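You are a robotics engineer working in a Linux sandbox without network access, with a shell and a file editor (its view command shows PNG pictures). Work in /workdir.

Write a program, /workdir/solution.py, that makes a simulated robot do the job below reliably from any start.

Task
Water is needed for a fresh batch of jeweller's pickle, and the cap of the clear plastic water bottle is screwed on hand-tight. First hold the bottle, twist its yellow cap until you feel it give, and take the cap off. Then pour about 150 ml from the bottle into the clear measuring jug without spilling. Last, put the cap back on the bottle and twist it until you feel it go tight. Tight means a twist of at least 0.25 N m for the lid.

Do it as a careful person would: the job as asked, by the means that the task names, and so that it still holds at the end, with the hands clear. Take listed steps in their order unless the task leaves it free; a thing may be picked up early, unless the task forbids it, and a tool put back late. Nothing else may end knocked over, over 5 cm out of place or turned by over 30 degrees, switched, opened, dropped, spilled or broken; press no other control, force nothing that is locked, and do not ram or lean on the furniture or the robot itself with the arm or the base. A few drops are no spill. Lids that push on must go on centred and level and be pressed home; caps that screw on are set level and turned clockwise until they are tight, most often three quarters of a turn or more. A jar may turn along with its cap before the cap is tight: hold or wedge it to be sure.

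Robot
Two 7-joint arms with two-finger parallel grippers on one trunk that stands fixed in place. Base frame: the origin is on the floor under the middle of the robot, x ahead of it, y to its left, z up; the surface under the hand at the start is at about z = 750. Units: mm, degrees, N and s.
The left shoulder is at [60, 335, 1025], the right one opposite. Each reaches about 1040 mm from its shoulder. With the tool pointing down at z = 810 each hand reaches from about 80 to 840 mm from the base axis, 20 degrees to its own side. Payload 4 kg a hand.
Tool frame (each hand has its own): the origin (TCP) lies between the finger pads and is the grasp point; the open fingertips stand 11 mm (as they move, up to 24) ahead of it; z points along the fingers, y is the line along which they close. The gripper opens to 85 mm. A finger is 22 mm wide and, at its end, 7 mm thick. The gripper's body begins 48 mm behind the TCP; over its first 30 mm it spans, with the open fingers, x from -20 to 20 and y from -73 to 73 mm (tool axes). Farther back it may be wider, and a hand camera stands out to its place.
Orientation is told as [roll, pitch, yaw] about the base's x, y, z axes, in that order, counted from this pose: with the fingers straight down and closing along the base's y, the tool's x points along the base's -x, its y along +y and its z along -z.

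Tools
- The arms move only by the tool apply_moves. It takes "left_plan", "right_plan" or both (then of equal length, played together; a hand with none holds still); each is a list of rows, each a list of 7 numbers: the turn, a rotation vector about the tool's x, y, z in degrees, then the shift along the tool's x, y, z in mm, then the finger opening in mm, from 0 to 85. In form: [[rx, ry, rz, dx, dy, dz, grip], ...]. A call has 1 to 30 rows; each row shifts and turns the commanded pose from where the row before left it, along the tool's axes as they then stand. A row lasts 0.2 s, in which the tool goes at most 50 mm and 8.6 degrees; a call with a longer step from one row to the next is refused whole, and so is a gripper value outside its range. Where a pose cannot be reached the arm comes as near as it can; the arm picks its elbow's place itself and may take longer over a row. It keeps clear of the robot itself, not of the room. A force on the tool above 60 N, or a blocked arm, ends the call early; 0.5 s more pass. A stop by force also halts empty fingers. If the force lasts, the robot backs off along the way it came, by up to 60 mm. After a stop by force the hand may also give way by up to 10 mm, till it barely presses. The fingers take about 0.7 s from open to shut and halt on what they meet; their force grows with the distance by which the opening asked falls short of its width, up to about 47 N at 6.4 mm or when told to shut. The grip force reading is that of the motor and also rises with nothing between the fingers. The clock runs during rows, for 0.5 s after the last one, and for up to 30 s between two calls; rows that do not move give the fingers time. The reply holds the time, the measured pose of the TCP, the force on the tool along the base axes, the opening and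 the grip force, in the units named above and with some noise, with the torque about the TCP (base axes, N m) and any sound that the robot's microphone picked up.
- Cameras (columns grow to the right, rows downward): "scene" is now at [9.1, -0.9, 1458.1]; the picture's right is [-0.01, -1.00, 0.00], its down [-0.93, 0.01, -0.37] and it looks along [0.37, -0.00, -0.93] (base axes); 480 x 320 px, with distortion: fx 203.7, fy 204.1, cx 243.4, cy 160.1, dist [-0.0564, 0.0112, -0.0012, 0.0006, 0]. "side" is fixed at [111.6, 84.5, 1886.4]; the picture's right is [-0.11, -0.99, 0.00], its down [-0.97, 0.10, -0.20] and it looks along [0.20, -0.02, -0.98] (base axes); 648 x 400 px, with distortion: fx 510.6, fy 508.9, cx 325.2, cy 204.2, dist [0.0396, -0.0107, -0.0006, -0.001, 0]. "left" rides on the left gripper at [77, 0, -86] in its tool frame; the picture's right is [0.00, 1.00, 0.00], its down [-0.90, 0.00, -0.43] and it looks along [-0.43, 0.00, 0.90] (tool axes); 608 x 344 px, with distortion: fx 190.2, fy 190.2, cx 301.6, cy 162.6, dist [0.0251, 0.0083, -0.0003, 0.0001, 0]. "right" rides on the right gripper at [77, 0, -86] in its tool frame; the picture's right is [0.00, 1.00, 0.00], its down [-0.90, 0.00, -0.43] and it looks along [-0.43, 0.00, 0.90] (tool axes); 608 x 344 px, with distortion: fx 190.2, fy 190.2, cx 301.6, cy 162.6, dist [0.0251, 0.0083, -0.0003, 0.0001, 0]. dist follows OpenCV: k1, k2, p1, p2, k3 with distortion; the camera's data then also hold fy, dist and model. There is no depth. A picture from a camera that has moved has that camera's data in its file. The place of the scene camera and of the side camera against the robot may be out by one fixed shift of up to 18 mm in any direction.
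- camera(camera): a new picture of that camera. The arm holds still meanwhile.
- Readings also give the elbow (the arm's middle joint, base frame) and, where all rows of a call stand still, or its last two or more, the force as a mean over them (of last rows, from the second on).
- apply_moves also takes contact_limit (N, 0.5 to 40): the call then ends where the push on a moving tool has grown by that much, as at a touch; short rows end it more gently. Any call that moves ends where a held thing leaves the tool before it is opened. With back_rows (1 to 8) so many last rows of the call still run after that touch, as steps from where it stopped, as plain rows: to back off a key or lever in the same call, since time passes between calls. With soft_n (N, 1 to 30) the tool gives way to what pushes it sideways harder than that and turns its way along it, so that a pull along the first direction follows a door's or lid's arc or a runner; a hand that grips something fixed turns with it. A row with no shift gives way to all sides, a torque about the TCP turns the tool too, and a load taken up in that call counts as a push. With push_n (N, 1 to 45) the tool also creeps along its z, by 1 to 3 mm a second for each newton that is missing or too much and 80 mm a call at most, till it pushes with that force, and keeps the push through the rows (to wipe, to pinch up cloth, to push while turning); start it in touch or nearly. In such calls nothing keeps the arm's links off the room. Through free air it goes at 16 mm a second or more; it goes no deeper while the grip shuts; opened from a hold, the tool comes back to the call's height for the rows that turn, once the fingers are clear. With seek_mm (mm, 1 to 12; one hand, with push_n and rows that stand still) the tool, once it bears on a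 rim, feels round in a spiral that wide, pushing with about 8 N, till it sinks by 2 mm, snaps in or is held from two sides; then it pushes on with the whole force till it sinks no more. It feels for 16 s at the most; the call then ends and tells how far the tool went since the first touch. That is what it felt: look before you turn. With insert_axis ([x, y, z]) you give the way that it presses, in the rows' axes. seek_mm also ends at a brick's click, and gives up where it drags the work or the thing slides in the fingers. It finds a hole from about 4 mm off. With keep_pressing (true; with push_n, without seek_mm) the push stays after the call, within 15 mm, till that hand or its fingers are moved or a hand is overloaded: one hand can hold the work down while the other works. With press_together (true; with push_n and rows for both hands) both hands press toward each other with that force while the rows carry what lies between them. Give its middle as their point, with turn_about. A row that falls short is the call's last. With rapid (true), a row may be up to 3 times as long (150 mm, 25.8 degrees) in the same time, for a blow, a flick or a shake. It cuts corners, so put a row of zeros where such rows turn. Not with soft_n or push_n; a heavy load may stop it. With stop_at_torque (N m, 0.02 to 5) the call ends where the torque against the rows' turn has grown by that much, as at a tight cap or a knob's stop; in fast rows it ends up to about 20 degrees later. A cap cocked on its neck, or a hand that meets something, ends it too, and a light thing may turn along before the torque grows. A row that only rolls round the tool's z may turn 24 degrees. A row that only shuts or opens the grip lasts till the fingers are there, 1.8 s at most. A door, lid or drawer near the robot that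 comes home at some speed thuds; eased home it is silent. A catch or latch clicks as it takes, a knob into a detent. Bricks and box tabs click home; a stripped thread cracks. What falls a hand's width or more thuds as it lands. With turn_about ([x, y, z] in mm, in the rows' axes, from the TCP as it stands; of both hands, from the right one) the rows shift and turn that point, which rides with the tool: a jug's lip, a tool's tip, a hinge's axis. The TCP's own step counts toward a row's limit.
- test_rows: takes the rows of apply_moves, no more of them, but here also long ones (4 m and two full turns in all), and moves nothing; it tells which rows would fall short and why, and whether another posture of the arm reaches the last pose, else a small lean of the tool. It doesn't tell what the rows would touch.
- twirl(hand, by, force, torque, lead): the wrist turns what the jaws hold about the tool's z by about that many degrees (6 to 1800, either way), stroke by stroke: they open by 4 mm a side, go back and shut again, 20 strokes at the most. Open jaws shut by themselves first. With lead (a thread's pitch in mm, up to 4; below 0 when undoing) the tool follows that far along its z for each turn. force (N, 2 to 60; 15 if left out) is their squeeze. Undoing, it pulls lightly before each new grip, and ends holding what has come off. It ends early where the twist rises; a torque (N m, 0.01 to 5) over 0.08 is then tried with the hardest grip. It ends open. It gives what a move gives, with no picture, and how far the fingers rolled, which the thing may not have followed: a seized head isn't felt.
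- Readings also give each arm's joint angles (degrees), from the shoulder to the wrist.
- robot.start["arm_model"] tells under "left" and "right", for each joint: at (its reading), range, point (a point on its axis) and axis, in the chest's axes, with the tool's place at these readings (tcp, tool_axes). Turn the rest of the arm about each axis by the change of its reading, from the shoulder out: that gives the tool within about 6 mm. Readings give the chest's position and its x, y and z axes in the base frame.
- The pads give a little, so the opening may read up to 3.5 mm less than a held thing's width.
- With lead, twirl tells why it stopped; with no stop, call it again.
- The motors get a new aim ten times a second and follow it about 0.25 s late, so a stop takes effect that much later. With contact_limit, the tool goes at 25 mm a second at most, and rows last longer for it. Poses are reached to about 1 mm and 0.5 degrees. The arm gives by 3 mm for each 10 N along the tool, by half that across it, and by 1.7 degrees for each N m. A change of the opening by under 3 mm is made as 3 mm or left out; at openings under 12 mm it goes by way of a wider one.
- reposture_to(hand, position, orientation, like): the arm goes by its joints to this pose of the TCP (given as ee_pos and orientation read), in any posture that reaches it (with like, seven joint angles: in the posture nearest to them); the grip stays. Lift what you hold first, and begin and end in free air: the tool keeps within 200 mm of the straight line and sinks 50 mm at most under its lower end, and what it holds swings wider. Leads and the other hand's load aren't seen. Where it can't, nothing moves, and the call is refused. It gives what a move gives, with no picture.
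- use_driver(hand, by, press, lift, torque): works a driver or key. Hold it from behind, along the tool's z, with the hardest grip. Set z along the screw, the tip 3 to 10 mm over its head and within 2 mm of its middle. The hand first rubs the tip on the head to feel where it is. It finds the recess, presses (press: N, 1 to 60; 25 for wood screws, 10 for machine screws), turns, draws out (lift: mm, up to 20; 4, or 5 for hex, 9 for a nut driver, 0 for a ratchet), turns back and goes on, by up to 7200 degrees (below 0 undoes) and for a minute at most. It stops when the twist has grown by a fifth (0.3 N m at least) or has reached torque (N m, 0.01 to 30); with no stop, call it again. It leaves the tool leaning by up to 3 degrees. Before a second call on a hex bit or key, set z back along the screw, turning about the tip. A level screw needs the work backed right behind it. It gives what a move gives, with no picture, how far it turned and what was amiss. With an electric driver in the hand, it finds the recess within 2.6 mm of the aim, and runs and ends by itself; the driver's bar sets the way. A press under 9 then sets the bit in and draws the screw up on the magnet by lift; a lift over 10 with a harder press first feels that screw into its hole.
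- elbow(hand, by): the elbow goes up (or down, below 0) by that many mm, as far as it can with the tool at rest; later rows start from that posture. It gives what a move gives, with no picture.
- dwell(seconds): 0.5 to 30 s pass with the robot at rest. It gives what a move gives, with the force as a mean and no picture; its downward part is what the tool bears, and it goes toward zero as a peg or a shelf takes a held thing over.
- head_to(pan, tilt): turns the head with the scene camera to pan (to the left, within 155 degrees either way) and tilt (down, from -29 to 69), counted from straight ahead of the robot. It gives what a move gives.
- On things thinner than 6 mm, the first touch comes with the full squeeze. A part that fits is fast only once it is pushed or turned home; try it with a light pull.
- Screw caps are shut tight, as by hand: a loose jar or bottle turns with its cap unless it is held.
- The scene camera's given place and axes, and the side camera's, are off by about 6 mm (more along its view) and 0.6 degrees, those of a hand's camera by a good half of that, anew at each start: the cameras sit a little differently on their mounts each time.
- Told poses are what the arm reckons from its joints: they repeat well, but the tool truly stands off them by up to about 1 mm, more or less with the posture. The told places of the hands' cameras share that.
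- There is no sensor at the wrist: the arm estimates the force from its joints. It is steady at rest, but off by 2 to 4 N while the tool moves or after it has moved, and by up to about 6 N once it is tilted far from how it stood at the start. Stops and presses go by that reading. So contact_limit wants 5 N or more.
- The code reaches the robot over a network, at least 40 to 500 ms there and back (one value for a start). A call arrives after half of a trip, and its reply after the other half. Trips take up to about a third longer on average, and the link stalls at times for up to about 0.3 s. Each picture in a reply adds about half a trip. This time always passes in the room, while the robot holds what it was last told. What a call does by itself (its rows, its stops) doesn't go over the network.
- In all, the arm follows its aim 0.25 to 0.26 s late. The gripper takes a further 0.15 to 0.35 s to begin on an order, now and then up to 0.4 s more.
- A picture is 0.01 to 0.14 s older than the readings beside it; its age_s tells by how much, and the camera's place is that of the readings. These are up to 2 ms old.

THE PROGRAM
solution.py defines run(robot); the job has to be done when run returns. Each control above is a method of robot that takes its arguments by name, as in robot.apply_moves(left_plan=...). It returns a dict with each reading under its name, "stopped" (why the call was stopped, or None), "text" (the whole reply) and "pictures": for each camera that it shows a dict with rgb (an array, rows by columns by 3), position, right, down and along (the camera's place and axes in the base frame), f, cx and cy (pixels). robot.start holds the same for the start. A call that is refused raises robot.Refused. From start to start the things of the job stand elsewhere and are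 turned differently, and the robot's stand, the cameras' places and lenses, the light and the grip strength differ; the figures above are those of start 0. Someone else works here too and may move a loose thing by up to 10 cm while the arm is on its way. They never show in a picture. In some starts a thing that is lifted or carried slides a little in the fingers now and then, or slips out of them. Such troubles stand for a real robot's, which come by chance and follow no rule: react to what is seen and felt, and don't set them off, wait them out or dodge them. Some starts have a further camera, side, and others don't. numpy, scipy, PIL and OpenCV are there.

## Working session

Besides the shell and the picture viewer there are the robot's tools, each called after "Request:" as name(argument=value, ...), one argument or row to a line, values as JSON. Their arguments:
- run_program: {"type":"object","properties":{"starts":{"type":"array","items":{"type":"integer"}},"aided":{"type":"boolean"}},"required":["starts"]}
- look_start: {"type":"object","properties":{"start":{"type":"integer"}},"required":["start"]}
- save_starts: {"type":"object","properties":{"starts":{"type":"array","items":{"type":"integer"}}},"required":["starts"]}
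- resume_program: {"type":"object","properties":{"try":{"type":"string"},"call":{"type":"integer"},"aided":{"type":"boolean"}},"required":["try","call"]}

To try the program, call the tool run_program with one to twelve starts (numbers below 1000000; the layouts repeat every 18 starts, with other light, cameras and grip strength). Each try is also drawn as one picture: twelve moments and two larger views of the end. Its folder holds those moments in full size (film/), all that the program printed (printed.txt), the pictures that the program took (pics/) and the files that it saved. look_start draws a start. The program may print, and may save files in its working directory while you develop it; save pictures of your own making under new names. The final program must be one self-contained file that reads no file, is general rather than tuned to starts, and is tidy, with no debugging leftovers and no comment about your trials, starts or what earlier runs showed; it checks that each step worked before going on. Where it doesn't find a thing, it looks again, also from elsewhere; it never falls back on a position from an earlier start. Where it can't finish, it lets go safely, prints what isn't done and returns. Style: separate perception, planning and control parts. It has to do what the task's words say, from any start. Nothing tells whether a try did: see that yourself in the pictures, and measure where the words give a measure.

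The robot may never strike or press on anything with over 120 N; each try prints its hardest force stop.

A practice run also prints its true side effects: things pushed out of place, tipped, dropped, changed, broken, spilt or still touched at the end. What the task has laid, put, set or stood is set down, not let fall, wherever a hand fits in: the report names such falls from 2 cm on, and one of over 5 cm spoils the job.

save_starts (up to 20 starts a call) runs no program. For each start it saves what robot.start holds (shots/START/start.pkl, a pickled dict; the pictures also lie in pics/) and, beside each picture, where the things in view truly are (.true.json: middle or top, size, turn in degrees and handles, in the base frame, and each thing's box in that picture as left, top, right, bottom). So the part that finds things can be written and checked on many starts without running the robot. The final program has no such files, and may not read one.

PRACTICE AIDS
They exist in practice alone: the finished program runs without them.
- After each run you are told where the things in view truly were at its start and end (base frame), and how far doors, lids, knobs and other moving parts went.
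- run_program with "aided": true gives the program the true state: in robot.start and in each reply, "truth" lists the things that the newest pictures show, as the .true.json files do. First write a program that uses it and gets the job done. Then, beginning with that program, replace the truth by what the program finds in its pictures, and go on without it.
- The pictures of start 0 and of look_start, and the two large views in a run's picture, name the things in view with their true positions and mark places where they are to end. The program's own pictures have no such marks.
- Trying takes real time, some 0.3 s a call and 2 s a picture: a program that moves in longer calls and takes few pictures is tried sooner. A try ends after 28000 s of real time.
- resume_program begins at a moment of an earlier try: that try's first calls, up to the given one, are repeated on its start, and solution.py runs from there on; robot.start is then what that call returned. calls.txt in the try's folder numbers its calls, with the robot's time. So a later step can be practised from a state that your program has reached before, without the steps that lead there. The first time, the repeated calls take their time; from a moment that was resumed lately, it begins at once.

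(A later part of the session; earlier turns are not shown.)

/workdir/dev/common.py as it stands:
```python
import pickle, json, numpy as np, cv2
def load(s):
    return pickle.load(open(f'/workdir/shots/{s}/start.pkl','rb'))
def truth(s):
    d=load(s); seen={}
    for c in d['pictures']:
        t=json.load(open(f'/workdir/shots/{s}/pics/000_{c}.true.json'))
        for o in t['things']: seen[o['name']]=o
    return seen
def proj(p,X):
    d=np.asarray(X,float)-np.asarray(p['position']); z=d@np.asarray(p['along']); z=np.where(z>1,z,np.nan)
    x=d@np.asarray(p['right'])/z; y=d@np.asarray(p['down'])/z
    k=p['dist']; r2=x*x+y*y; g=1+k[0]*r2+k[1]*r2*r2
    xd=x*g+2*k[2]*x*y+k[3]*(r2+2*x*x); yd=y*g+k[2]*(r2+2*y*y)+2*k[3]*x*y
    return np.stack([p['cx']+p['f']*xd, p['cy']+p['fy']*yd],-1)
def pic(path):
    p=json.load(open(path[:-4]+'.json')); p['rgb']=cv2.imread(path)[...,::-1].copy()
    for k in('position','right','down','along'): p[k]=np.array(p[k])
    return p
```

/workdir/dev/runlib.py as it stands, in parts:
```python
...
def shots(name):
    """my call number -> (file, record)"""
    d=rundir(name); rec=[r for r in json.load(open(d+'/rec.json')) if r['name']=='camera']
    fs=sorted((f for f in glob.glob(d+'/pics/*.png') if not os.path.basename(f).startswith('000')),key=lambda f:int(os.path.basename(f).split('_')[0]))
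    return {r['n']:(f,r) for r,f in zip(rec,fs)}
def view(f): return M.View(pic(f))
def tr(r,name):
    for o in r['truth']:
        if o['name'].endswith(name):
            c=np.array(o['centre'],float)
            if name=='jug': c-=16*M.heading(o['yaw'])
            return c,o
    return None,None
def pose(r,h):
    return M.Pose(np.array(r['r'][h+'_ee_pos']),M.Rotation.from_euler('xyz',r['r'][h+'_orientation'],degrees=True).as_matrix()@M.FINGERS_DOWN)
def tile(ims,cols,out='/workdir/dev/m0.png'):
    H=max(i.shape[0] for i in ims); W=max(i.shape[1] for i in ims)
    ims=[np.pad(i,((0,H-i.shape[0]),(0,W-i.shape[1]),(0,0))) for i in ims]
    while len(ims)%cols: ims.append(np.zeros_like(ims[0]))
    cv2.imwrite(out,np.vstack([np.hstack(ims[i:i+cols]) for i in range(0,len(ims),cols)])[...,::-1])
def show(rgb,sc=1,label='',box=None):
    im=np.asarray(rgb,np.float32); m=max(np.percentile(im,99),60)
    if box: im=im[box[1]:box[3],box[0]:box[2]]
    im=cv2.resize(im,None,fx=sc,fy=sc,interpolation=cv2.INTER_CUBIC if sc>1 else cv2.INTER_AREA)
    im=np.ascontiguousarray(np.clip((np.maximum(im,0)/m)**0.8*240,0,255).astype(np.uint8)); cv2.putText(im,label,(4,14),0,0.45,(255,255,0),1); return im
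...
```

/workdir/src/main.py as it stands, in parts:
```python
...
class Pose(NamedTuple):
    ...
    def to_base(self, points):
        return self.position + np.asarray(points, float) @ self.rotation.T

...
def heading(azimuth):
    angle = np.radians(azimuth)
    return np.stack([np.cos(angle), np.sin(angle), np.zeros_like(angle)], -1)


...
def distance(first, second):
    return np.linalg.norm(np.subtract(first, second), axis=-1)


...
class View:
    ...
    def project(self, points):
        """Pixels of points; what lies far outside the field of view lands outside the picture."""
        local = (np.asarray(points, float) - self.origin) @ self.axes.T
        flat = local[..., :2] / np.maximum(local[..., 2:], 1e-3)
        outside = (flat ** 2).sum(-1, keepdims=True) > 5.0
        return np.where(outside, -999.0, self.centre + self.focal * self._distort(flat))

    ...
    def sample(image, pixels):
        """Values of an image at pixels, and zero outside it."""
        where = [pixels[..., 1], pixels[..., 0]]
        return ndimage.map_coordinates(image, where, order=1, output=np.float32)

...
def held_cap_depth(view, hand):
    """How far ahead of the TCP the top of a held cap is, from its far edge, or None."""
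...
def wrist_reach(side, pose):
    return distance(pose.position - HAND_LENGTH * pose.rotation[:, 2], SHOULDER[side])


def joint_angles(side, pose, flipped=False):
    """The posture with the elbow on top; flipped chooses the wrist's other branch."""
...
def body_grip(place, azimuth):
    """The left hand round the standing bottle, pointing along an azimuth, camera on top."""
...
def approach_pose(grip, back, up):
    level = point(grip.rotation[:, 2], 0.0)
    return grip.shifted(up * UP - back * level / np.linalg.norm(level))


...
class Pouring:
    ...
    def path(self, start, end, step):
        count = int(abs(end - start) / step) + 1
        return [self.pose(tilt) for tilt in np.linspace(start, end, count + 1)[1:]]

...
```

```bash
cd /workdir; grep -v ' cam scene' runs/015_start9/log.txt | awk '/cap rest/{f=1} f' | cut -c1-150 | sed -E 's/ q [-0-9 ]+\|.*//; s/ jug [^l]*//; s/ M [-0-9. ]+ w/ w/' | sed -n '1,45p'; echo ...; grep -v ' cam scene' runs/015_start9/log.txt | awk '/poured 162/{f=1} f' | cut -c1-150 | sed -E 's/ q [-0-9 ]+\|.*//; s/ jug [^l]*//; s/ M [-0-9. ]+ w/ w/' | sed -n '1,66p'
```

```text
      # cap rest [313.4 59.1 773.0]
61 R apply30  t=137 p 313.2 58.8 905.4 o -0.1 -0.1 -53.4 F 1 -0.6 0.8 w 17.7
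      >> stopped in row 21 (right hand): the held thing left the tool; the commanded pose is now the measured one
62 R apply1  t=139 p 313.2 58.7 905.5 o -0.1 -0.1 -53.4 F 0 0.5 1.1 w 46
63 R apply8  t=141 p 313.6 59.2 1050.8 o 0 -0.1 -53.4 F -0.1 0.6 -0.2 w 46
64 R repos  t=147 p 280.2 -534.9 1080.1 o -0.1 0 -179.9 F 1.4 2.1 -0.8 w 46
65 L apply5  t=148 p 353.1 210.1 863.7 o 0.3 75.1 105.1 F -1.8 0.4 -0.4 w 58.3
66 cam left bottle 353 210 857 y33 t0lid 258 153 756 y5 t180
      # level 116.0 0.0625 322.3 [0.0 0.0 0.0]
67 cam right bottle 353 210 857 y33 t0lid 258 153 756 y5 t180
      #
68 L apply3  t=150 p 353.6 209.3 874.1 o 0.3 75.1 105.1 F -2 0.2 -5.4 w 58.3
69 L apply9  t=152 p 353.5 209.2 1017.4 o -0.8 74.9 104.1 F -2.4 -0.7 -2 w 0
      >> stopped in row 8 (left hand): the held thing left the tool; the commanded pose is now the measured one
70 L apply30 contact=8 t=157 p 353.7 208.7 977.5 o -0.9 74.9 104 F -1.8 -0.5 -2.1 w 0
      >> stopped in row 22 (left hand): the force on the tool changed by as much as was asked; the commanded pose now lies on the row's line, as far a
71 L apply1  t=159 p 353.6 209.8 977.5 o -1.1 75 103.9 F -2 0.2 -0.8 w 84.7
72 L apply30 contact=10 t=166 p 353.6 208.9 887.8 o 0.9 75 105.8 F -2.1 -0.7 -1.4 w 84.7
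73 L apply8 contact=10 t=168 p 354 208.8 863.4 o 0.8 74.9 105.7 F -1.4 0.1 -1.6 w 84.7
74 L apply5  t=169 p 354 208.8 863.6 o 0.7 74.9 105.6 F -1.4 0.1 -1.5 w 84.7
75 cam left bottle 354 208 856 y31 t0lid 258 153 756 y5 t180
      # level 119.5 0.0711 332.2 [0.1 -0.4 -2.9]
76 L apply1 contact=10 t=170 p 353.8 207.6 863.5 o 0.7 74.9 105.6 F -2.1 1.4 -1.8 w 84.7
77 L apply1  t=172 p 354.1 207.9 863.7 o 0.7 75 105.6 F -2.5 0.4 -0.5 w 58.7
78 L apply1  t=173 p 354 207.9 863.8 o 0.5 75 105.4 F -2.9 0.7 -1.7 w 58
79 L apply5  t=175 p 354.1 207.9 863.8 o 0.5 75 105.4 F -3.1 0.7 -1.8 w 58
80 cam left bottle 354 208 857 y31 t0lid 258 153 756 y5 t180
      # level 116.5 0.0586 323.7 [0.0 0.0 0.0]
81 L apply3  t=176 p 354.7 208 873.5 o 0.7 75 105.7 F -1.5 -0.2 -5.7 w 58
82 L apply9  t=179 p 354.9 208.2 1039.8 o 0.6 74.9 105.5 F -0.6 -0.9 -5.5 w 58
83 L apply5  t=180 p 354.8 208.1 1039.4 o 0.7 75 105.6 F -1.1 -0.9 -5.3 w 58
84 cam left bottle 355 207 1022 y30 t3lid 258 153 756 y5 t180
      # level 122.0 0.0525 339.3 [-12.3 -0.3 -1.3]
85 L apply30  t=187 p 292.5 -255.4 1039.3 o 1.4 74.9 89.8 F -1.1 0.1 -4.8 w 58
86 L apply6  t=189 p 280.2 -347.7 1038.2 o 1.7 74.8 86.8 F -2.1 0.3 -5.4 w 58
87 L apply5  t=190 p 280.2 -347.7 1038.8 o 1.6 74.8 86.7 F -2 0.1 -5.7 w 58
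88 cam left bottle 280 -348 1021 y10 t3
      # level 122.0 0.0483 339.3 [-12.0 -0.5 -0.8]
89 cam right bottle 280 -348 1021 y10 t3
      #
90 L apply17  t=195 p 362.6 -354.7 984.4 o -83.6 22.9 11.2 F -3.4 -0.3 -5.8 w 58
91 cam right bottle 379 -357 977 y28 t66
      #
92 L apply8  t=197 p 365.4 -355.4 965.3 o -86.5 11.9 10.3 F -3.4 0.1 -5.3 w 58
93 L apply21  t=202 p 366.5 -355.1 968.9 o -88.6 4.3 10 F -3.1 -2 -5.4 w 58
...
      # poured 162.6 corr 1.8
153 R repos  t=320 p 356 196 1049.8 o -0.1 0.1 -54.4 F 0.8 1.3 1.5 w 46
154 cam right bottle 357 195 857 y30 t0lid 258 153 756 y5 t180
      # neck 0.133
      # seen right [355.7 195.9]
155 R repos  t=327 p 355.9 196 1049.9 o -0.1 -0.1 176 F -0.9 0.4 0.7 w 46
156 cam right bottle 357 195 857 y30 t0lid 258 153 756 y5 t180
      # neck 0.131
      # seen right [358.9 197.5]
      # sighted right [357.6 195.9] [1.1 -1.6]
157 R repos  t=335 p 313.2 59.4 1050.3 o 0 0.1 -58 F 0.5 -0.1 0.5 w 46
158 cam right bottle 357 195 857 y30 t0lid 258 153 756 y5 t180
      # seen right [255.6 154.0]
159 R repos  t=342 p 255.9 154.5 1049.9 o -0.1 0 -176.9 F -1 1.5 -1.1 w 46
160 cam right bottle 357 195 857 y30 t0lid 258 153 756 y5 t180
      # seen right [257.6 155.1]
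161 R repos  t=350 p 255.5 154.2 1049.9 o 0.2 0 -47.1 F -0.6 0.8 -0.5 w 46
162 cam right bottle 357 195 857 y30 t0lid 258 153 756 y5 t180
      # seen right [256.9 152.8]
      # sighted right [257.8 153.8] [-0.1 -1.3]
163 R repos  t=352 p 257.4 154.2 1049.9 o 0.2 0 -47.2 F -0.2 1.2 0.4 w 46
164 R apply22  t=357 p 257.3 152.5 796.7 o 0.7 0.3 -47.4 F -0.7 -5.2 1.4 w 46
165 R apply5 contact=10 t=359 p 258 153.5 771.6 o 0.2 0 -47.2 F 0.8 0.5 0.3 w 46
166 R apply1  t=360 p 257.8 154.2 773.5 o 0.1 0 -47.1 F 1 0.8 2 w 31.5
167 R apply1  t=361 p 257.7 154.1 773.5 o 0 0 -47.1 F 0.7 0.4 2.5 w 31.5
168 cam right bottle 357 195 857 y30 t0lid 258 154 757 y5 t180
169 R apply19  t=366 p 257.8 153.9 997 o 0.1 0.1 -47.1 F -0.4 0.6 -0.8 w 31.5
170 R apply10  t=368 p 358.4 195.9 996.5 o -0.2 0.2 -54.5 F -0.5 0 -0.5 w 31.5
171 cam right bottle 357 196 857 y30 t0lid 359 195 979 y-2 t179
172 R apply2 contact=6 t=370 p 358 195.6 987.5 o -0.1 0.1 -54.4 F 1.5 0.6 1.5 w 31.5
173 R apply16 contact=6 t=372 p 358 196.2 986.7 o -0.1 0.1 -54.4 F 1 0.7 2.5 w 31.5
      >> stopped in row 9 (right hand): the force on the tool changed by as much as was asked; the commanded pose now lies on the row's line, as far a
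174 R apply4 push_n=5 t=373 p 357.9 195.9 986.7 o 0 0.2 -54.4 F 0.7 1.9 5 w 31.5
      # set on -1 3.7
175 R apply4 push_n=8 seek_mm=5 t=390 p 359.4 201.4 986.5 o -0.2 0.4 -54.4 F -5.2 -1.3 8.1 w 31.5
      # sought 3.5 [1.8 5.5 -11.5]
176 R apply3  t=392 p 361.6 200.6 992.1 o 0.1 0 -54.4 F 0.2 0.1 -1.8 w 31.5
      # cap rest [296.1 55.9 773.0]
177 R apply30  t=399 p 299.8 55.1 809.9 o 0.3 -0.4 -54.4 F 0.9 1 0.6 w 31.5
178 R apply2  t=400 p 300.3 54.3 786.3 o 0.3 -0.4 -54.4 F -0.6 1.7 0.6 w 31.5
179 R apply14 contact=6 t=402 p 300.4 55.1 773.7 o 0.3 -0.4 -54.4 F 0.1 -0.3 1.4 w 31.5
      >> stopped in row 9 (right hand): the force on the tool changed by as much as was asked; the commanded pose now lies on the row's line, as far a
180 R apply1  t=404 p 300.4 55.1 773.7 o 0.3 -0.4 -54.4 F 0.1 0 0.7 w 46
181 R apply14  t=407 p 300.5 55.5 1049.6 o 0.4 -0.4 -54.4 F -1 0 -1.6 w 46
182 R repos  t=410 p 355.9 196 1049.7 o -0.1 -0.1 -54.4 F 0.5 0.2 0.1 w 46
183 cam right bottle 357 196 857 y30 t0lid 301 55 756 y-4 t180
      # neck 0.132
      # seen right [356.1 196.7]
184 R repos  t=417 p 355.8 195.9 1049.7 o -0.2 -0.2 175.9 F -1.4 0.4 -0.6 w 46
185 cam right bottle 357 196 857 y30 t0lid 301 55 756 y-4 t180
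      # neck 0.149
      # seen right [358.9 197.1]
      # sighted right [357.6 196.2] [1.2 -0.9]
186 R repos  t=425 p 295.9 55.8 1049.7 o 0.3 0.1 -56.6 F -0.1 0 0.8 w 46
187 cam right bottle 357 196 857 y30 t0lid 301 55 756 y-4 t180
      # seen right [300.0 54.6]
188 R repos  t=432 p 296 55.8 1050.1 o -0.2 0 173.8 F 0.3 0.5 -0.6 w 46
189 cam right bottle 357 196 857 y30 t0lid 301 55 756 y-4 t180
      # seen right [300.8 56.4]
      # sighted right [300.8 55.3] [-0.1 -1.0]
190 R repos  t=441 p 301.3 55.9 1050.4 o 0.2 0 -56.8 F -0.5 -0.2 -0.6 w 46
191 R apply22  t=446 p 300.5 54.8 796.6 o 0 -0.1 -56.9 F -1.2 -0.7 0.5 w 46
192 R apply5 contact=10 t=448 p 300.9 55.2 771.7 o 0 -0.1 -56.9 F 0.4 0.8 0.6 w 46
193 R apply1  t=449 p 300.5 55.5 773.4 o 0 0 -56.8 F -0.5 0.1 1.5 w 31.5
194 R apply1  t=451 p 300.5 55.5 773.4 o 0 0 -56.9 F -0.5 0.1 1.5 w 31.5
195 cam right bottle 357 196 857 y30 t0lid 302 55 757 y-4 t180
```

```bash
cd /workdir; grep -v ' cam scene' runs/015_start9/log.txt | awk '/poured 162/{f=1} f' | cut -c1-150 | sed -E 's/ q [-0-9 ]+\|.*//; s/ jug [^l]*//; s/ M [-0-9. ]+ w/ w/' | sed -n '66,200p' | grep -E 'cam|set on|sought|>>|stroke' | cut -c1-90 | uniq -f2 | tail -42; grep -n -B3 -A3 "set on 2.75" runs/015_start9/log.txt | cut -c1-130
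```

```text
195 cam right bottle 357 196 857 y30 t0lid 302 55 757 y-4 t180
198 cam right bottle 357 196 857 y30 t0lid 358 196 981 y-3 t179
      >> stopped in row 7 (right hand): the force on the tool changed by as much as was as
      # set on 2.25 4.75
      # sought 5.15 [1.0 5.5 -13.1]
      >> stopped in row 10 (right hand): the force on the tool changed by as much as was a
210 cam right bottle 357 196 857 y30 t0lid 302 51 756 y-3 t180
222 cam right bottle 357 196 857 y30 t0lid 303 51 757 y-3 t179
225 cam right bottle 357 196 857 y30 t0lid 358 195 979 y0 t179
      >> stopped in row 7 (right hand): the force on the tool changed by as much as was as
      # set on 0 5.1
      # sought 5.1 [1.7 5.1 -10.9]
      >> stopped in row 10 (right hand): the force on the tool changed by as much as was a
237 cam right bottle 357 196 857 y30 t0lid 222 7 756 y-118 t0
251 cam right bottle 357 196 857 y30 t0lid 222 7 757 y-118 t0
254 cam right bottle 357 196 857 y30 t0lid 358 197 980 y-126 t0
      >> stopped in row 13 (right hand): the force on the tool changed by as much as was a
      # set on 2.75 -1.45
      # stroke 90.0 False
      # stroke 180.0 False
      # stroke 270.0 False
      >> stopped in row 3 (right hand): the torque grew by the amount asked; the commanded
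      # stroke 276.4 True
      >> stopped in row 3 (right hand): the torque grew by the amount asked; the commanded
      # stroke 278.6 True
289 cam left bottle 356 197 856 y28 t0lid 356 197 960 y-39 t0
353-256 R apply16 contact=6 t=647 p 356.7 196.6 977.9 o 0 0 -54.1 F -2.5 0.4 1.9 M -0.03 -0.32 -0.1 w 31.2 q 60 44 -0 53 0 83 65 |
354-      >> stopped in row 13 (right hand): the force on the tool changed by as much as was asked; the commanded pose now lies on
355-257 R apply4 push_n=5 t=649 p 356.7 196.6 977.8 o 0 0 -54.2 F -2.6 0 4.5 M -0.07 -0.28 -0.12 w 31.2 q 60 44 -0 53 0 83 65 | M 
356:      # set on 2.75 -1.45
357-258 R apply1  t=650 p 356.8 196.7 975.9 o 0 0 -54.2 F 0.7 -1.5 0.9 M 0.26 0.06 -0.1 w 46.4 q 60 44 -0 53 0 82 65 | M 0.09 w 58
358-259 R apply1  t=651 p 356.9 196.7 976.1 o 0 0 -54.2 F 0.7 -1.6 0.8 M 0.3 0.06 -0.14 w 46.4 q 60 44 -0 53 0 82 65 | M 0.07 w 58
359-260 R apply1  t=652 p 356.9 196.8 976.2 o 0 0 -54.2 F 1.1 -1.3 1.1 M 0.24 0.12 -0.12 w 31.2 q 60 44 -0 53 0 82 65 | M 0.11 w 5
```

View /workdir/runs/015_start9/film.png

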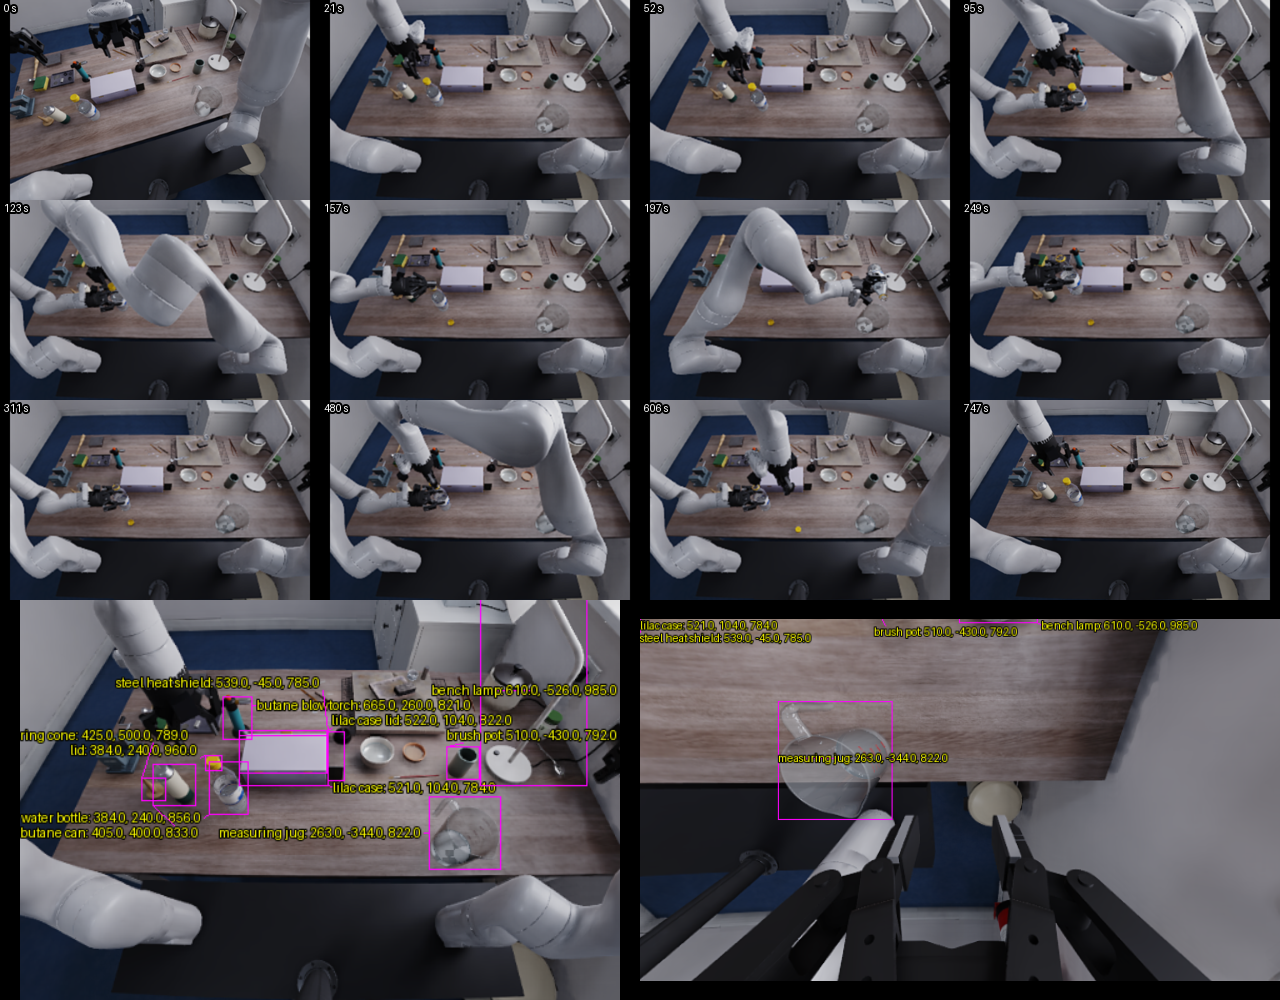

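```bash
cd /workdir; awk '/^225 /{f=1} /^246 /{f=0} f' runs/015_start9/log.txt | sed -E 's/ q [-0-9 ]+\|.*//; s/ jug [^l]*//' | cut -c1-150; awk '/^58 /{f=1} /^63 /{f=0} f' runs/015_start9/log.txt | sed -E 's/ q [-0-9 ]+\|.*//; s/ jug [^l]*//' | cut -c1-150;  grep -v ' cam scene' runs/015_start9/log.txt | grep -E '# (level|tilt|poured)' | tr -s ' ' | tr '\n' ';'
```

```text
225 cam right bottle 357 196 857 y30 t0lid 358 195 979 y0 t179
226 R apply3 contact=6 t=551 p 356.9 196.7 987.3 o 0.1 -0.3 -54.4 F -0.8 -1.5 1.5 M 0.18 -0.23 -0.05 w 31.5
227 R apply16 contact=6 t=553 p 356.9 197.1 987.2 o 0.1 -0.3 -54.4 F -1.2 -0.6 1.7 M 0 -0.28 -0.08 w 31.5
      >> stopped in row 7 (right hand): the force on the tool changed by as much as was asked; the commanded pose now lies on the row's line, as far a
228 R apply4 push_n=5 t=554 p 356.9 196.7 987.1 o 0.2 -0.1 -54.3 F -0.7 -0.1 4.9 M -0.01 -0.09 -0.08 w 31.5
      # set on 0 5.1
229 R apply4 push_n=8 seek_mm=5 t=571 p 359 201.7 987.1 o 0 0.3 -54.2 F -4.2 1.4 8.6 M -0.23 -0.14 -0.14 w 31.5
      # sought 5.1 [1.7 5.1 -10.9]
230 R apply3  t=572 p 362 200.2 992.1 o 0.1 0.3 -54.2 F -0.6 0.5 -0.3 M -0.19 -0.15 -0.07 w 31.5
      # cap rest [296.1 55.9 773.0]
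231 R apply30  t=580 p 300.1 54 809.8 o 0 0 -54.2 F -0.5 -0.1 1.2 M 0.07 -0.16 -0.2 w 31.5
232 R apply2  t=581 p 300 54.5 786.5 o 0 0 -54.2 F -0.8 0.4 1.6 M -0.03 -0.19 -0.07 w 31.5
233 R apply14 contact=6 t=584 p 300.4 54.2 774.1 o 0 0 -54.2 F 1.1 1.4 0 M -0.23 0.12 -0.12 w 31.5
      >> stopped in row 10 (right hand): the force on the tool changed by as much as was asked; the commanded pose now lies on the row's line, as far 
234 R apply1  t=585 p 300.4 54.3 774 o 0 0 -54.2 F 1.2 1.7 -0.6 M -0.24 0.11 -0.15 w 46
235 R apply14  t=588 p 299.9 53.5 1050 o 0.1 0 -54.2 F -1.5 -0.1 0.6 M 0.09 -0.33 -0.12 w 46
236 R repos  t=591 p 356.3 195.8 1050 o -0.1 0 -54.2 F -0.9 0.5 1.3 M -0.01 -0.18 0.03 w 46
237 cam right bottle 357 196 857 y30 t0lid 222 7 756 y-118 t0
      # neck 0.126
      # seen right [355.7 197.1]
238 R repos  t=598 p 355.9 196.3 1050 o -0.2 -0.1 175.9 F -1.4 -0.3 -0.5 M 0.06 -0.26 -0.01 w 46
239 cam right bottle 357 196 857 y30 t0lid 222 7 756 y-118 t0
      # neck 0.146
      # seen right [358.5 197.9]
      # sighted right [357.3 196.8] [1.1 -1.1]
240 R repos  t=606 p 296.7 56.3 1050.1 o 0.2 0 -56.4 F 0.1 0.3 1.3 M 0.04 0.07 -0.09 w 46
241 cam right bottle 357 196 857 y30 t0lid 222 7 756 y-118 t0
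      # seen right [220.0 6.4]
242 R repos  t=614 p 219.7 6.4 1050.2 o -0.2 0.2 179.9 F 0.1 -0.4 0.2 M 0.22 0.02 -0.08 w 46
243 cam right bottle 357 196 857 y30 t0lid 222 7 756 y-118 t0
      # seen right [222.3 8.4]
244 R repos  t=621 p 219.9 6.7 1050.2 o 0 0 -50.1 F -0.3 0.8 1.4 M -0.06 -0.14 -0.1 w 46
245 cam right bottle 357 196 857 y30 t0lid 222 7 756 y-118 t0
      # seen right [220.7 6.9]
      # sighted right [221.8 7.3] [0.4 -1.1]
58 R apply17  t=130 p 352.8 210 980.8 o 0.1 0 -53.3 F -2 0.9 0 M -0.22 -0.16 -0.18 w 31.5
59 cam right bottle 353 210 857 y33 t0lid 354 210 965 y64 t0
60 R apply8 contact=10 t=132 p 353 210.2 994.8 o 0.1 0 -53.4 F 0.9 1.7 0.4 M -0.3 0.12 -0.23 w 31.5
      # cap rest [313.4 59.1 773.0]
61 R apply30  t=137 p 313.2 58.8 905.4 o -0.1 -0.1 -53.4 F 1 -0.6 0.8 M 0.23 0.17 -0.11 w 17.7
      >> stopped in row 21 (right hand): the held thing left the tool; the commanded pose is now the measured one
62 R apply1  t=139 p 313.2 58.7 905.5 o -0.1 -0.1 -53.4 F 0 0.5 1.1 M 0.05 0.02 -0.12 w 46
 # level 116.0 0.0625 322.3 [0.0 0.0 0.0]; # level 119.5 0.0711 332.2 [0.1 -0.4 -2.9]; # level 116.5 0.0586 323.7 [0.0 0.0 0.0]; # level 122.0 0.0525 339.3 [-12.3 -0.3 -1.3]; # level 122.0 0.0483 339.3 [-12.0 -0.5 -0.8]; # tilt 87.0 0.809 87.4; # level 89.0 0.0458 246.0 [-12.3 -1.5 -1.2]; # level 90.0 0.0461 248.8 [-13.8 0.5 1.4]; # level 83.0 0.062 229.0 [2.6 0.9 8.0]; # level 77.5 0.0689 213.5 [0.0 0.0 0.0]; # level 77.5 0.0687 213.5 [-0.0 0.0 0.0]; # poured 108.9 corr 2.23; # level 77.5 0.0641 213.5 [0.1 -0.0 0.3]; # level 90.5 0.0379 250.2 [-12.4 -0.5 -5.9]; # tilt 89.3 0.364 89.4; # level 75.0 0.0471 206.4 [-12.5 -0.5 -6.4]; # level 80.0 0.0377 220.5 [-14.0 0.4 -12.3]; # level 64.5 0.0603 176.7 [0.8 0.3 -3.5]; # level 58.0 0.0576 158.3 [0.0 0.0 0.0]; # level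 58.5 0.0569 159.7 [0.0 -0.0 0.0]; # poured 162.6 corr 1.8;
```

```bash
cd /workdir; ls runs/015_start9/pics | grep png | tr '\n' ' ' | cut -c1-1500; sed -n 1,60p dev/runlib.py
```

```text
000_left.png 000_right.png 000_scene.png 000_side.png 002_scene.png 005_right.png 007_right.png 008_scene.png 011_left.png 014_left.png 017_left.png 030_left.png 033_left.png 038_left.png 040_left.png 043_left.png 050_right.png 053_right.png 075_right.png 084_left.png 085_right.png 096_left.png 102_left.png 106_left.png 111_left.png 112_right.png 114_right.png 124_left.png 131_left.png 136_left.png 141_left.png 143_left.png 144_right.png 149_left.png 153_left.png 156_right.png 165_left.png 172_left.png 176_left.png 182_left.png 184_left.png 186_right.png 188_right.png 191_right.png 193_right.png 195_right.png 202_right.png 205_right.png 218_right.png 221_right.png 223_right.png 225_right.png 232_right.png 235_right.png 248_right.png 251_right.png 253_right.png 255_right.png 262_right.png 265_right.png 278_right.png 280_right.png 283_right.png 285_right.png 287_right.png 293_right.png 297_right.png 334_left.png 336_left.png 339_left.png 
import sys,glob,json,os,numpy as np,cv2
sys.path.insert(0,'/workdir/src')
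from common import pic
import main as M
def rundir(name): return name if os.path.isdir(name) else glob.glob('/workdir/runs/*'+name)[-1]
def shots(name):
    """my call number -> (file, record)"""
    d=rundir(name); rec=[r for r in json.load(open(d+'/rec.json')) if r['name']=='camera']
    fs=sorted((f for f in glob.glob(d+'/pics/*.png') if not os.path.basename(f).startswith('000')),key=lambda f:int(os.path.basename(f).split('_')[0]))
    return {r['n']:(f,r) for r,f in zip(rec,fs)}
def view(f): return M.View(pic(f))
def tr(r,name):
    for o in r['truth']:
        if o['name'].endswith(name):
            c=np.array(o['centre'],float)
            if name=='jug': c-=16*M.heading(o['yaw'])
            return c,o
    return None,None
def pose(r,h):
    return M.Pose(np.array(r['r'][h+'_ee_pos']),M.Rotation.from_euler('xyz',r['r'][h+'_orientation'],degrees=True).as_matrix()@M.FINGERS_DOWN)
def tile(ims,cols,out='/workdir/dev/m0.png'):
    H=max(i.shape[0] for i in ims); W=max(i.shape[1] for i in ims)
    ims=[np.pad(i,((0,H-i.shape[0]),(0,W-i.shape[1]),(0,0))) for i in ims]
    while len(ims)%cols: ims.append(np.zeros_like(ims[0]))
    cv2.imwrite(out,np.vstack([np.hstack(ims[i:i+cols]) for i in range(0,len(ims),cols)])[...,::-1])
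def show(rgb,sc=1,label='',box=None):
    im=np.asarray(rgb,np.float32); m=max(np.percentile(im,99),60)
    if box: im=im[box[1]:box[3],box[0]:box[2]]
    im=cv2.resize(im,None,fx=sc,fy=sc,interpolation=cv2.INTER_CUBIC if sc>1 else cv2.INTER_AREA)
    im=np.ascontiguousarray(np.clip((np.maximum(im,0)/m)**0.8*240,0,255).astype(np.uint8)); cv2.putText(im,label,(4,14),0,0.45,(255,255,0),1); return im
if __name__=='__main__':
    # runlib.py cols scale run:n,n,n ...
    cols,sc=int(sys.argv[1]),float(sys.argv[2]); ims=[]
    for a in sys.argv[3:]:
        name,ns=a.split(':'); S=shots(name)
        for n in ns.split(','): ims.append(show(pic(S[int(n)][0])['rgb'],sc,name+':'+n))
    tile(ims,cols)
```

```bash
cd /workdir/dev; cat > /tmp/v.py <<'E'
import sys; sys.path.insert(0,'/workdir/dev')
from runlib import *
S=shots('015_start9'); ims=[]
for n in (162,168,171,198,245,251,254,59):
    f,r=S[n]; v=view(f); c,o=tr(r,'lid'); p=v.project(c).astype(int); h=25 if n in(162,245) else 75
    ims.append(show(pic(f)['rgb'],150/h,str(n),(p[0]-h,max(p[1]-h,0),p[0]+h,p[1]+h)))
tile(ims,4)
E
python3 /tmp/v.py
```

```text
(no output)
```

View /workdir/dev/m0.png

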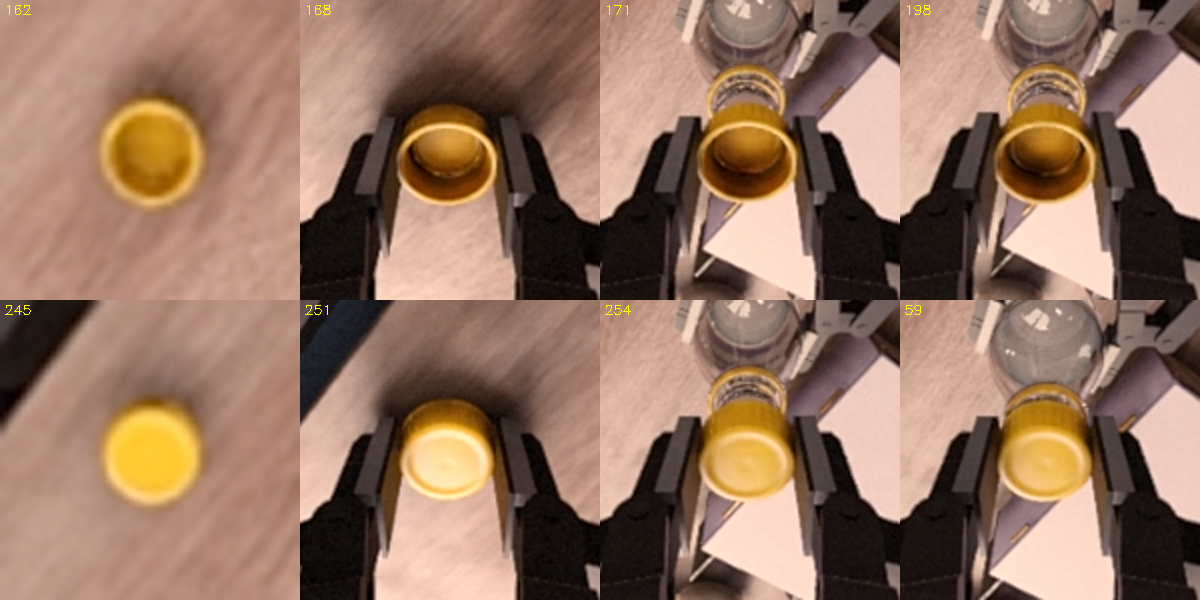

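```bash
cd /workdir/dev; cat > /tmp/v.py <<'E'
import sys,pickle; sys.path.insert(0,'/workdir/dev')
from runlib import *
st=pickle.load(open(sorted(glob.glob('/workdir/shots/*/start.pkl'))[0],'rb'))
print([j['range'] for j in st['arm_model']['right']['joints']] if 'joints' in st['arm_model']['right'] else st['arm_model']['right'])
M.BODY_GRIP_PITCH=0.; M.BODY_GRIP_HEIGHT=219.
for b in ((212,-17),(212,148),(216,300),(330,0),(357,196),(330,300),(433,0),(413,150)):
    print(b,round(M.distance(b,(60,-332))))
    for az in range(45,136,15):
        p=M.body_grip(b,az); print('   ',az,round(M.wrist_reach('right',p)),M.joint_angles('right',p,True).round().astype(int), round(M.wrist_reach('right',M.approach_pose(p,60,0))),(p.position-310*p.rotation[:,2]).round())
# hollow score
M.note=lambda *a:None
for d in sorted(glob.glob('/workdir/runs/01[45]_*')):
    out=[]
    for n,(f,r) in shots(d).items():
        if r['camera']=='right' and 30<r['r']['right_width']<33:
            v=view(f); h=pose(r,'right'); dep=M.held_cap_depth(v,h); c,o=tr(r,'lid')
            if dep is None: out.append((n,None)); continue
            g=v.rgb.mean(-1); arc=M.heading(np.arange(130.,231,10))
            val=[v.sample(g,v.project(h.to_base(rad*arc+dep*M.UP))).mean() for rad in (8.,9.,10.,13.,14.)]
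            out.append((n,float(dep),o and o['tilt'],round(float(np.mean(val[:3])/max(val[3:])),2)))
    print(d[-11:],out)
E
python3 /tmp/v.py
```

```text
{'at': [36.52, 14.43, -6.53, 68.97, 1.62, 96.68, 137.38], 'range': [[-175.0, 175.0], [-126.0, 126.0], [-175.0, 175.0], [2.0, 145.0], [-175.0, 175.0], [-117.0, 117.0], [-175.0, 175.0]], 'point': [[60.0, -330.0, -128.4], [63.2, -334.3, 0.0], [109.1, -308.2, 203.7], [146.9, -272.4, 407.7], [294.8, -127.4, 432.1], [372.1, -56.0, 444.5], [372.0, -55.9, 277.0]], 'axis': [[0.0, 0.0, 1.0], [-0.5951, 0.8037, 0.0], [-0.2003, -0.1483, -0.9685], [-0.6797, 0.7329, 0.0284], [-0.7305, -0.673, -0.1164], [-0.6776, 0.7354, 0.0003], [0.0001, -0.0002, 1.0]], 'slides': [False, False, False, False, False, False, False], 'tcp': [371.9, -55.8, 135.0], 'tool_axes': [[-1.0, -0.0006, 0.0001], [-0.0006, 1.0, 0.0002], [-0.0001, 0.0002, -1.0]]}
(212, -17) 350
    45 130 [ 125   86    0  168  -87 -100  -74] 134 [  -7. -236.  969.]
    60 73 [  93  133    0  178 -135 -129 -148] 65 [  57. -285.  969.]
    75 93 [  13  120    0  178  104 -114  121] 90 [ 132. -316.  969.]
    90 162 [  2  70   0 161  89 -92  51] 171 [ 212. -327.  969.]
    105 239 [  4  56   0 146 100 -86  21] 257 [ 292. -316.  969.]
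    120 315 [  9  52   0 132 111 -89   4] 341 [ 367. -285.  969.]
    135 387 [ 15  53   0 118 120 -94  -8] 420 [ 431. -236.  969.]
(212, 148) 503
    45 275 [104  53   0 139 -60 -96 -11] 251 [ -7. -71. 969.]
    60 219 [  91   58    0  149  -34 -113  -15] 173 [  57. -120.  969.]
    75 203 [  68   60    0  153    8 -123    4] 147 [ 132. -151.  969.]
    90 235 [  48   56    0  146   44 -107   16] 196 [ 212. -162.  969.]
    105 300 [ 38  53   0 135  67 -93   7] 282 [ 292. -151.  969.]
    120 377 [ 35  53   0 120  85 -89  -7] 377 [ 367. -120.  969.]
    135 457 [ 35  55   0 105  99 -93 -20] 471 [431. -71. 969.]
(216, 300) 651
    45 422 [ 99  54   0 112 -55 -82  12] 389 [ -3.  81. 969.]
    60 368 [ 90  52   0 122 -30 -85   3] 318 [ 61.  32. 969.]
    75 346 [ 77  52   0 126  -2 -88   0] 287 [136.   1. 969.]
    90 363 [ 64  52   0 123  26 -86  -2] 310 [216. -10. 969.]
    105 412 [ 55  53   0 114  51 -82 -10] 377 [296.   1. 969.]
    120 482 [ 50  57   0 100  72 -82 -23] 465 [371.  32. 969.]
    135 561 [ 48  62   0  82  88 -88 -36] 561 [435.  81. 969.]
(330, 0) 428
    45 136 [  66   82    0  167  -46 -151  -42] 91 [ 111. -219.  969.]
    60 143 [  29   78    0  165   53 -140   45] 103 [ 175. -268.  969.]
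    75 201 [  10   61    0  153   69 -104   31] 185 [ 250. -299.  969.]
    90 277 [  5  53   0 139  85 -91  12] 278 [ 330. -310.  969.]
    105 356 [  5  52   0 124 100 -91  -3] 371 [ 410. -299.  969.]
    120 433 [  9  54   0 109 111 -96 -15] 458 [ 485. -268.  969.]
    135 505 [  13   58    0   95  119 -104  -24] 539 [ 549. -219.  969.]
(357, 196) 606
    45 324 [ 76  52   0 130 -31 -92  -1] 275 [138. -23. 969.]
    60 302 [ 61  53   0 134  -1 -97   0] 243 [202. -72. 969.]
    75 320 [ 47  52   0 131  28 -93   1] 270 [ 277. -103.  969.]
    90 373 [ 36  52   0 121  54 -86  -5] 341 [ 357. -114.  969.]
    105 445 [ 31  55   0 107  74 -85 -17] 432 [ 437. -103.  969.]
    120 524 [ 30  59   0  90  90 -90 -30] 528 [512. -72. 969.]
    135 604 [  31   66    0   70  100 -100  -43] 621 [576. -23. 969.]
(330, 300) 687
    45 420 [ 83  54   0 112 -39 -79   9] 375 [111.  81. 969.]
    60 386 [ 72  53   0 119 -13 -82   2] 328 [175.  32. 969.]
    75 387 [ 60  53   0 118  15 -81  -2] 330 [250.   1. 969.]
    90 424 [ 50  54   0 111  41 -79 -10] 381 [330. -10. 969.]
    105 486 [ 44  57   0  99  64 -79 -22] 461 [410.   1. 969.]
    120 562 [ 41  62   0  81  81 -84 -36] 554 [485.  32. 969.]
    135 642 [ 40  70   0  59  93 -94 -51] 650 [549.  81. 969.]
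(433, 0) 499
    45 199 [  36   61    0  153   11 -124    6] 144 [ 214. -219.  969.]
    60 234 [  16   56    0  147   46 -106   16] 197 [ 278. -268.  969.]
    75 300 [  6  53   0 135  69 -93   7] 284 [ 353. -299.  969.]
    90 378 [  3  53   0 120  87 -90  -7] 379 [ 433. -310.  969.]
    105 458 [  4  55   0 105 100 -94 -20] 473 [ 513. -299.  969.]
    120 535 [   7   60    0   88  110 -102  -30] 561 [ 588. -268.  969.]
    135 605 [  11   66    0   70  116 -113  -39] 641 [ 652. -219.  969.]
(413, 150) 597
    45 301 [ 63  53   0 135 -18 -97  -2] 245 [194. -69. 969.]
    60 297 [ 47  53   0 135  13 -98   2] 240 [ 258. -118.  969.]
    75 333 [ 34  52   0 129  41 -90   0] 292 [ 333. -149.  969.]
    90 397 [ 26  53   0 117  64 -85  -9] 375 [ 413. -160.  969.]
    105 474 [ 23  56   0 101  83 -87 -22] 469 [ 493. -149.  969.]
    120 554 [ 23  61   0  83  96 -94 -35] 564 [ 568. -118.  969.]
    135 632 [  25   69    0   62  104 -105  -47] 655 [632. -69. 969.]
014_start10 [(44, 7.25, 0, 0.9), (104, 8.0, 0, 0.98), (107, 8.5, 1, 0.87)]
014_start11 [(59, 10.25, 0, 1.29), (146, 10.5, 0, 1.21), (149, 9.75, 0, 1.25)]
014_start13 [(44, 18.0, 0, 1.32), (115, 14.75, 0, 1.04), (118, 17.25, 0, 1.24)]
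014_start14 [(59, 14.75, 0, 0.8), (65, 14.0, 0, 1.0), (73, 13.75, 0, 0.97), (75, 14.0, 0, 0.98), (84, 13.75, 0, 0.97), (86, 14.0, 0, 0.98), (101, 15.75, 0, 0.96), (103, 14.25, 0, 1.09), (105, 15.75, 0, 0.93)]
/014_start4 [(47, 12.25, 0, 1.02), (105, 11.75, 0, 1.19), (108, 8.75, 0, 1.01)]
/014_start9 [(59, 10.5, 0, 1.15)]
/015_start1 [(59, 13.5, 0, 1.23), (151, 11.75, 0, 0.87), (154, 14.5, 0, 1.27)]
015_start11 [(59, 7.75, 0, 1.27), (127, 11.0, 0, 1.21), (130, 10.75, 0, 1.27)]
015_start15 [(47, 14.75, 0, 1.04), (104, 15.25, 0, 1.14), (107, 15.0, 0, 1.05)]
/015_start9 [(59, 10.25, 0, 1.18), (168, 8.75, 180, 0.31), (171, 9.75, 179, 0.3), (195, 8.75, 180, 0.3), (198, 6.5, 179, 0.33), (222, 8.75, 179, 0.27), (225, 8.75, 179, 0.28), (251, 12.75, 0, 1.2), (254, 10.0, 0, 1.2)]
```

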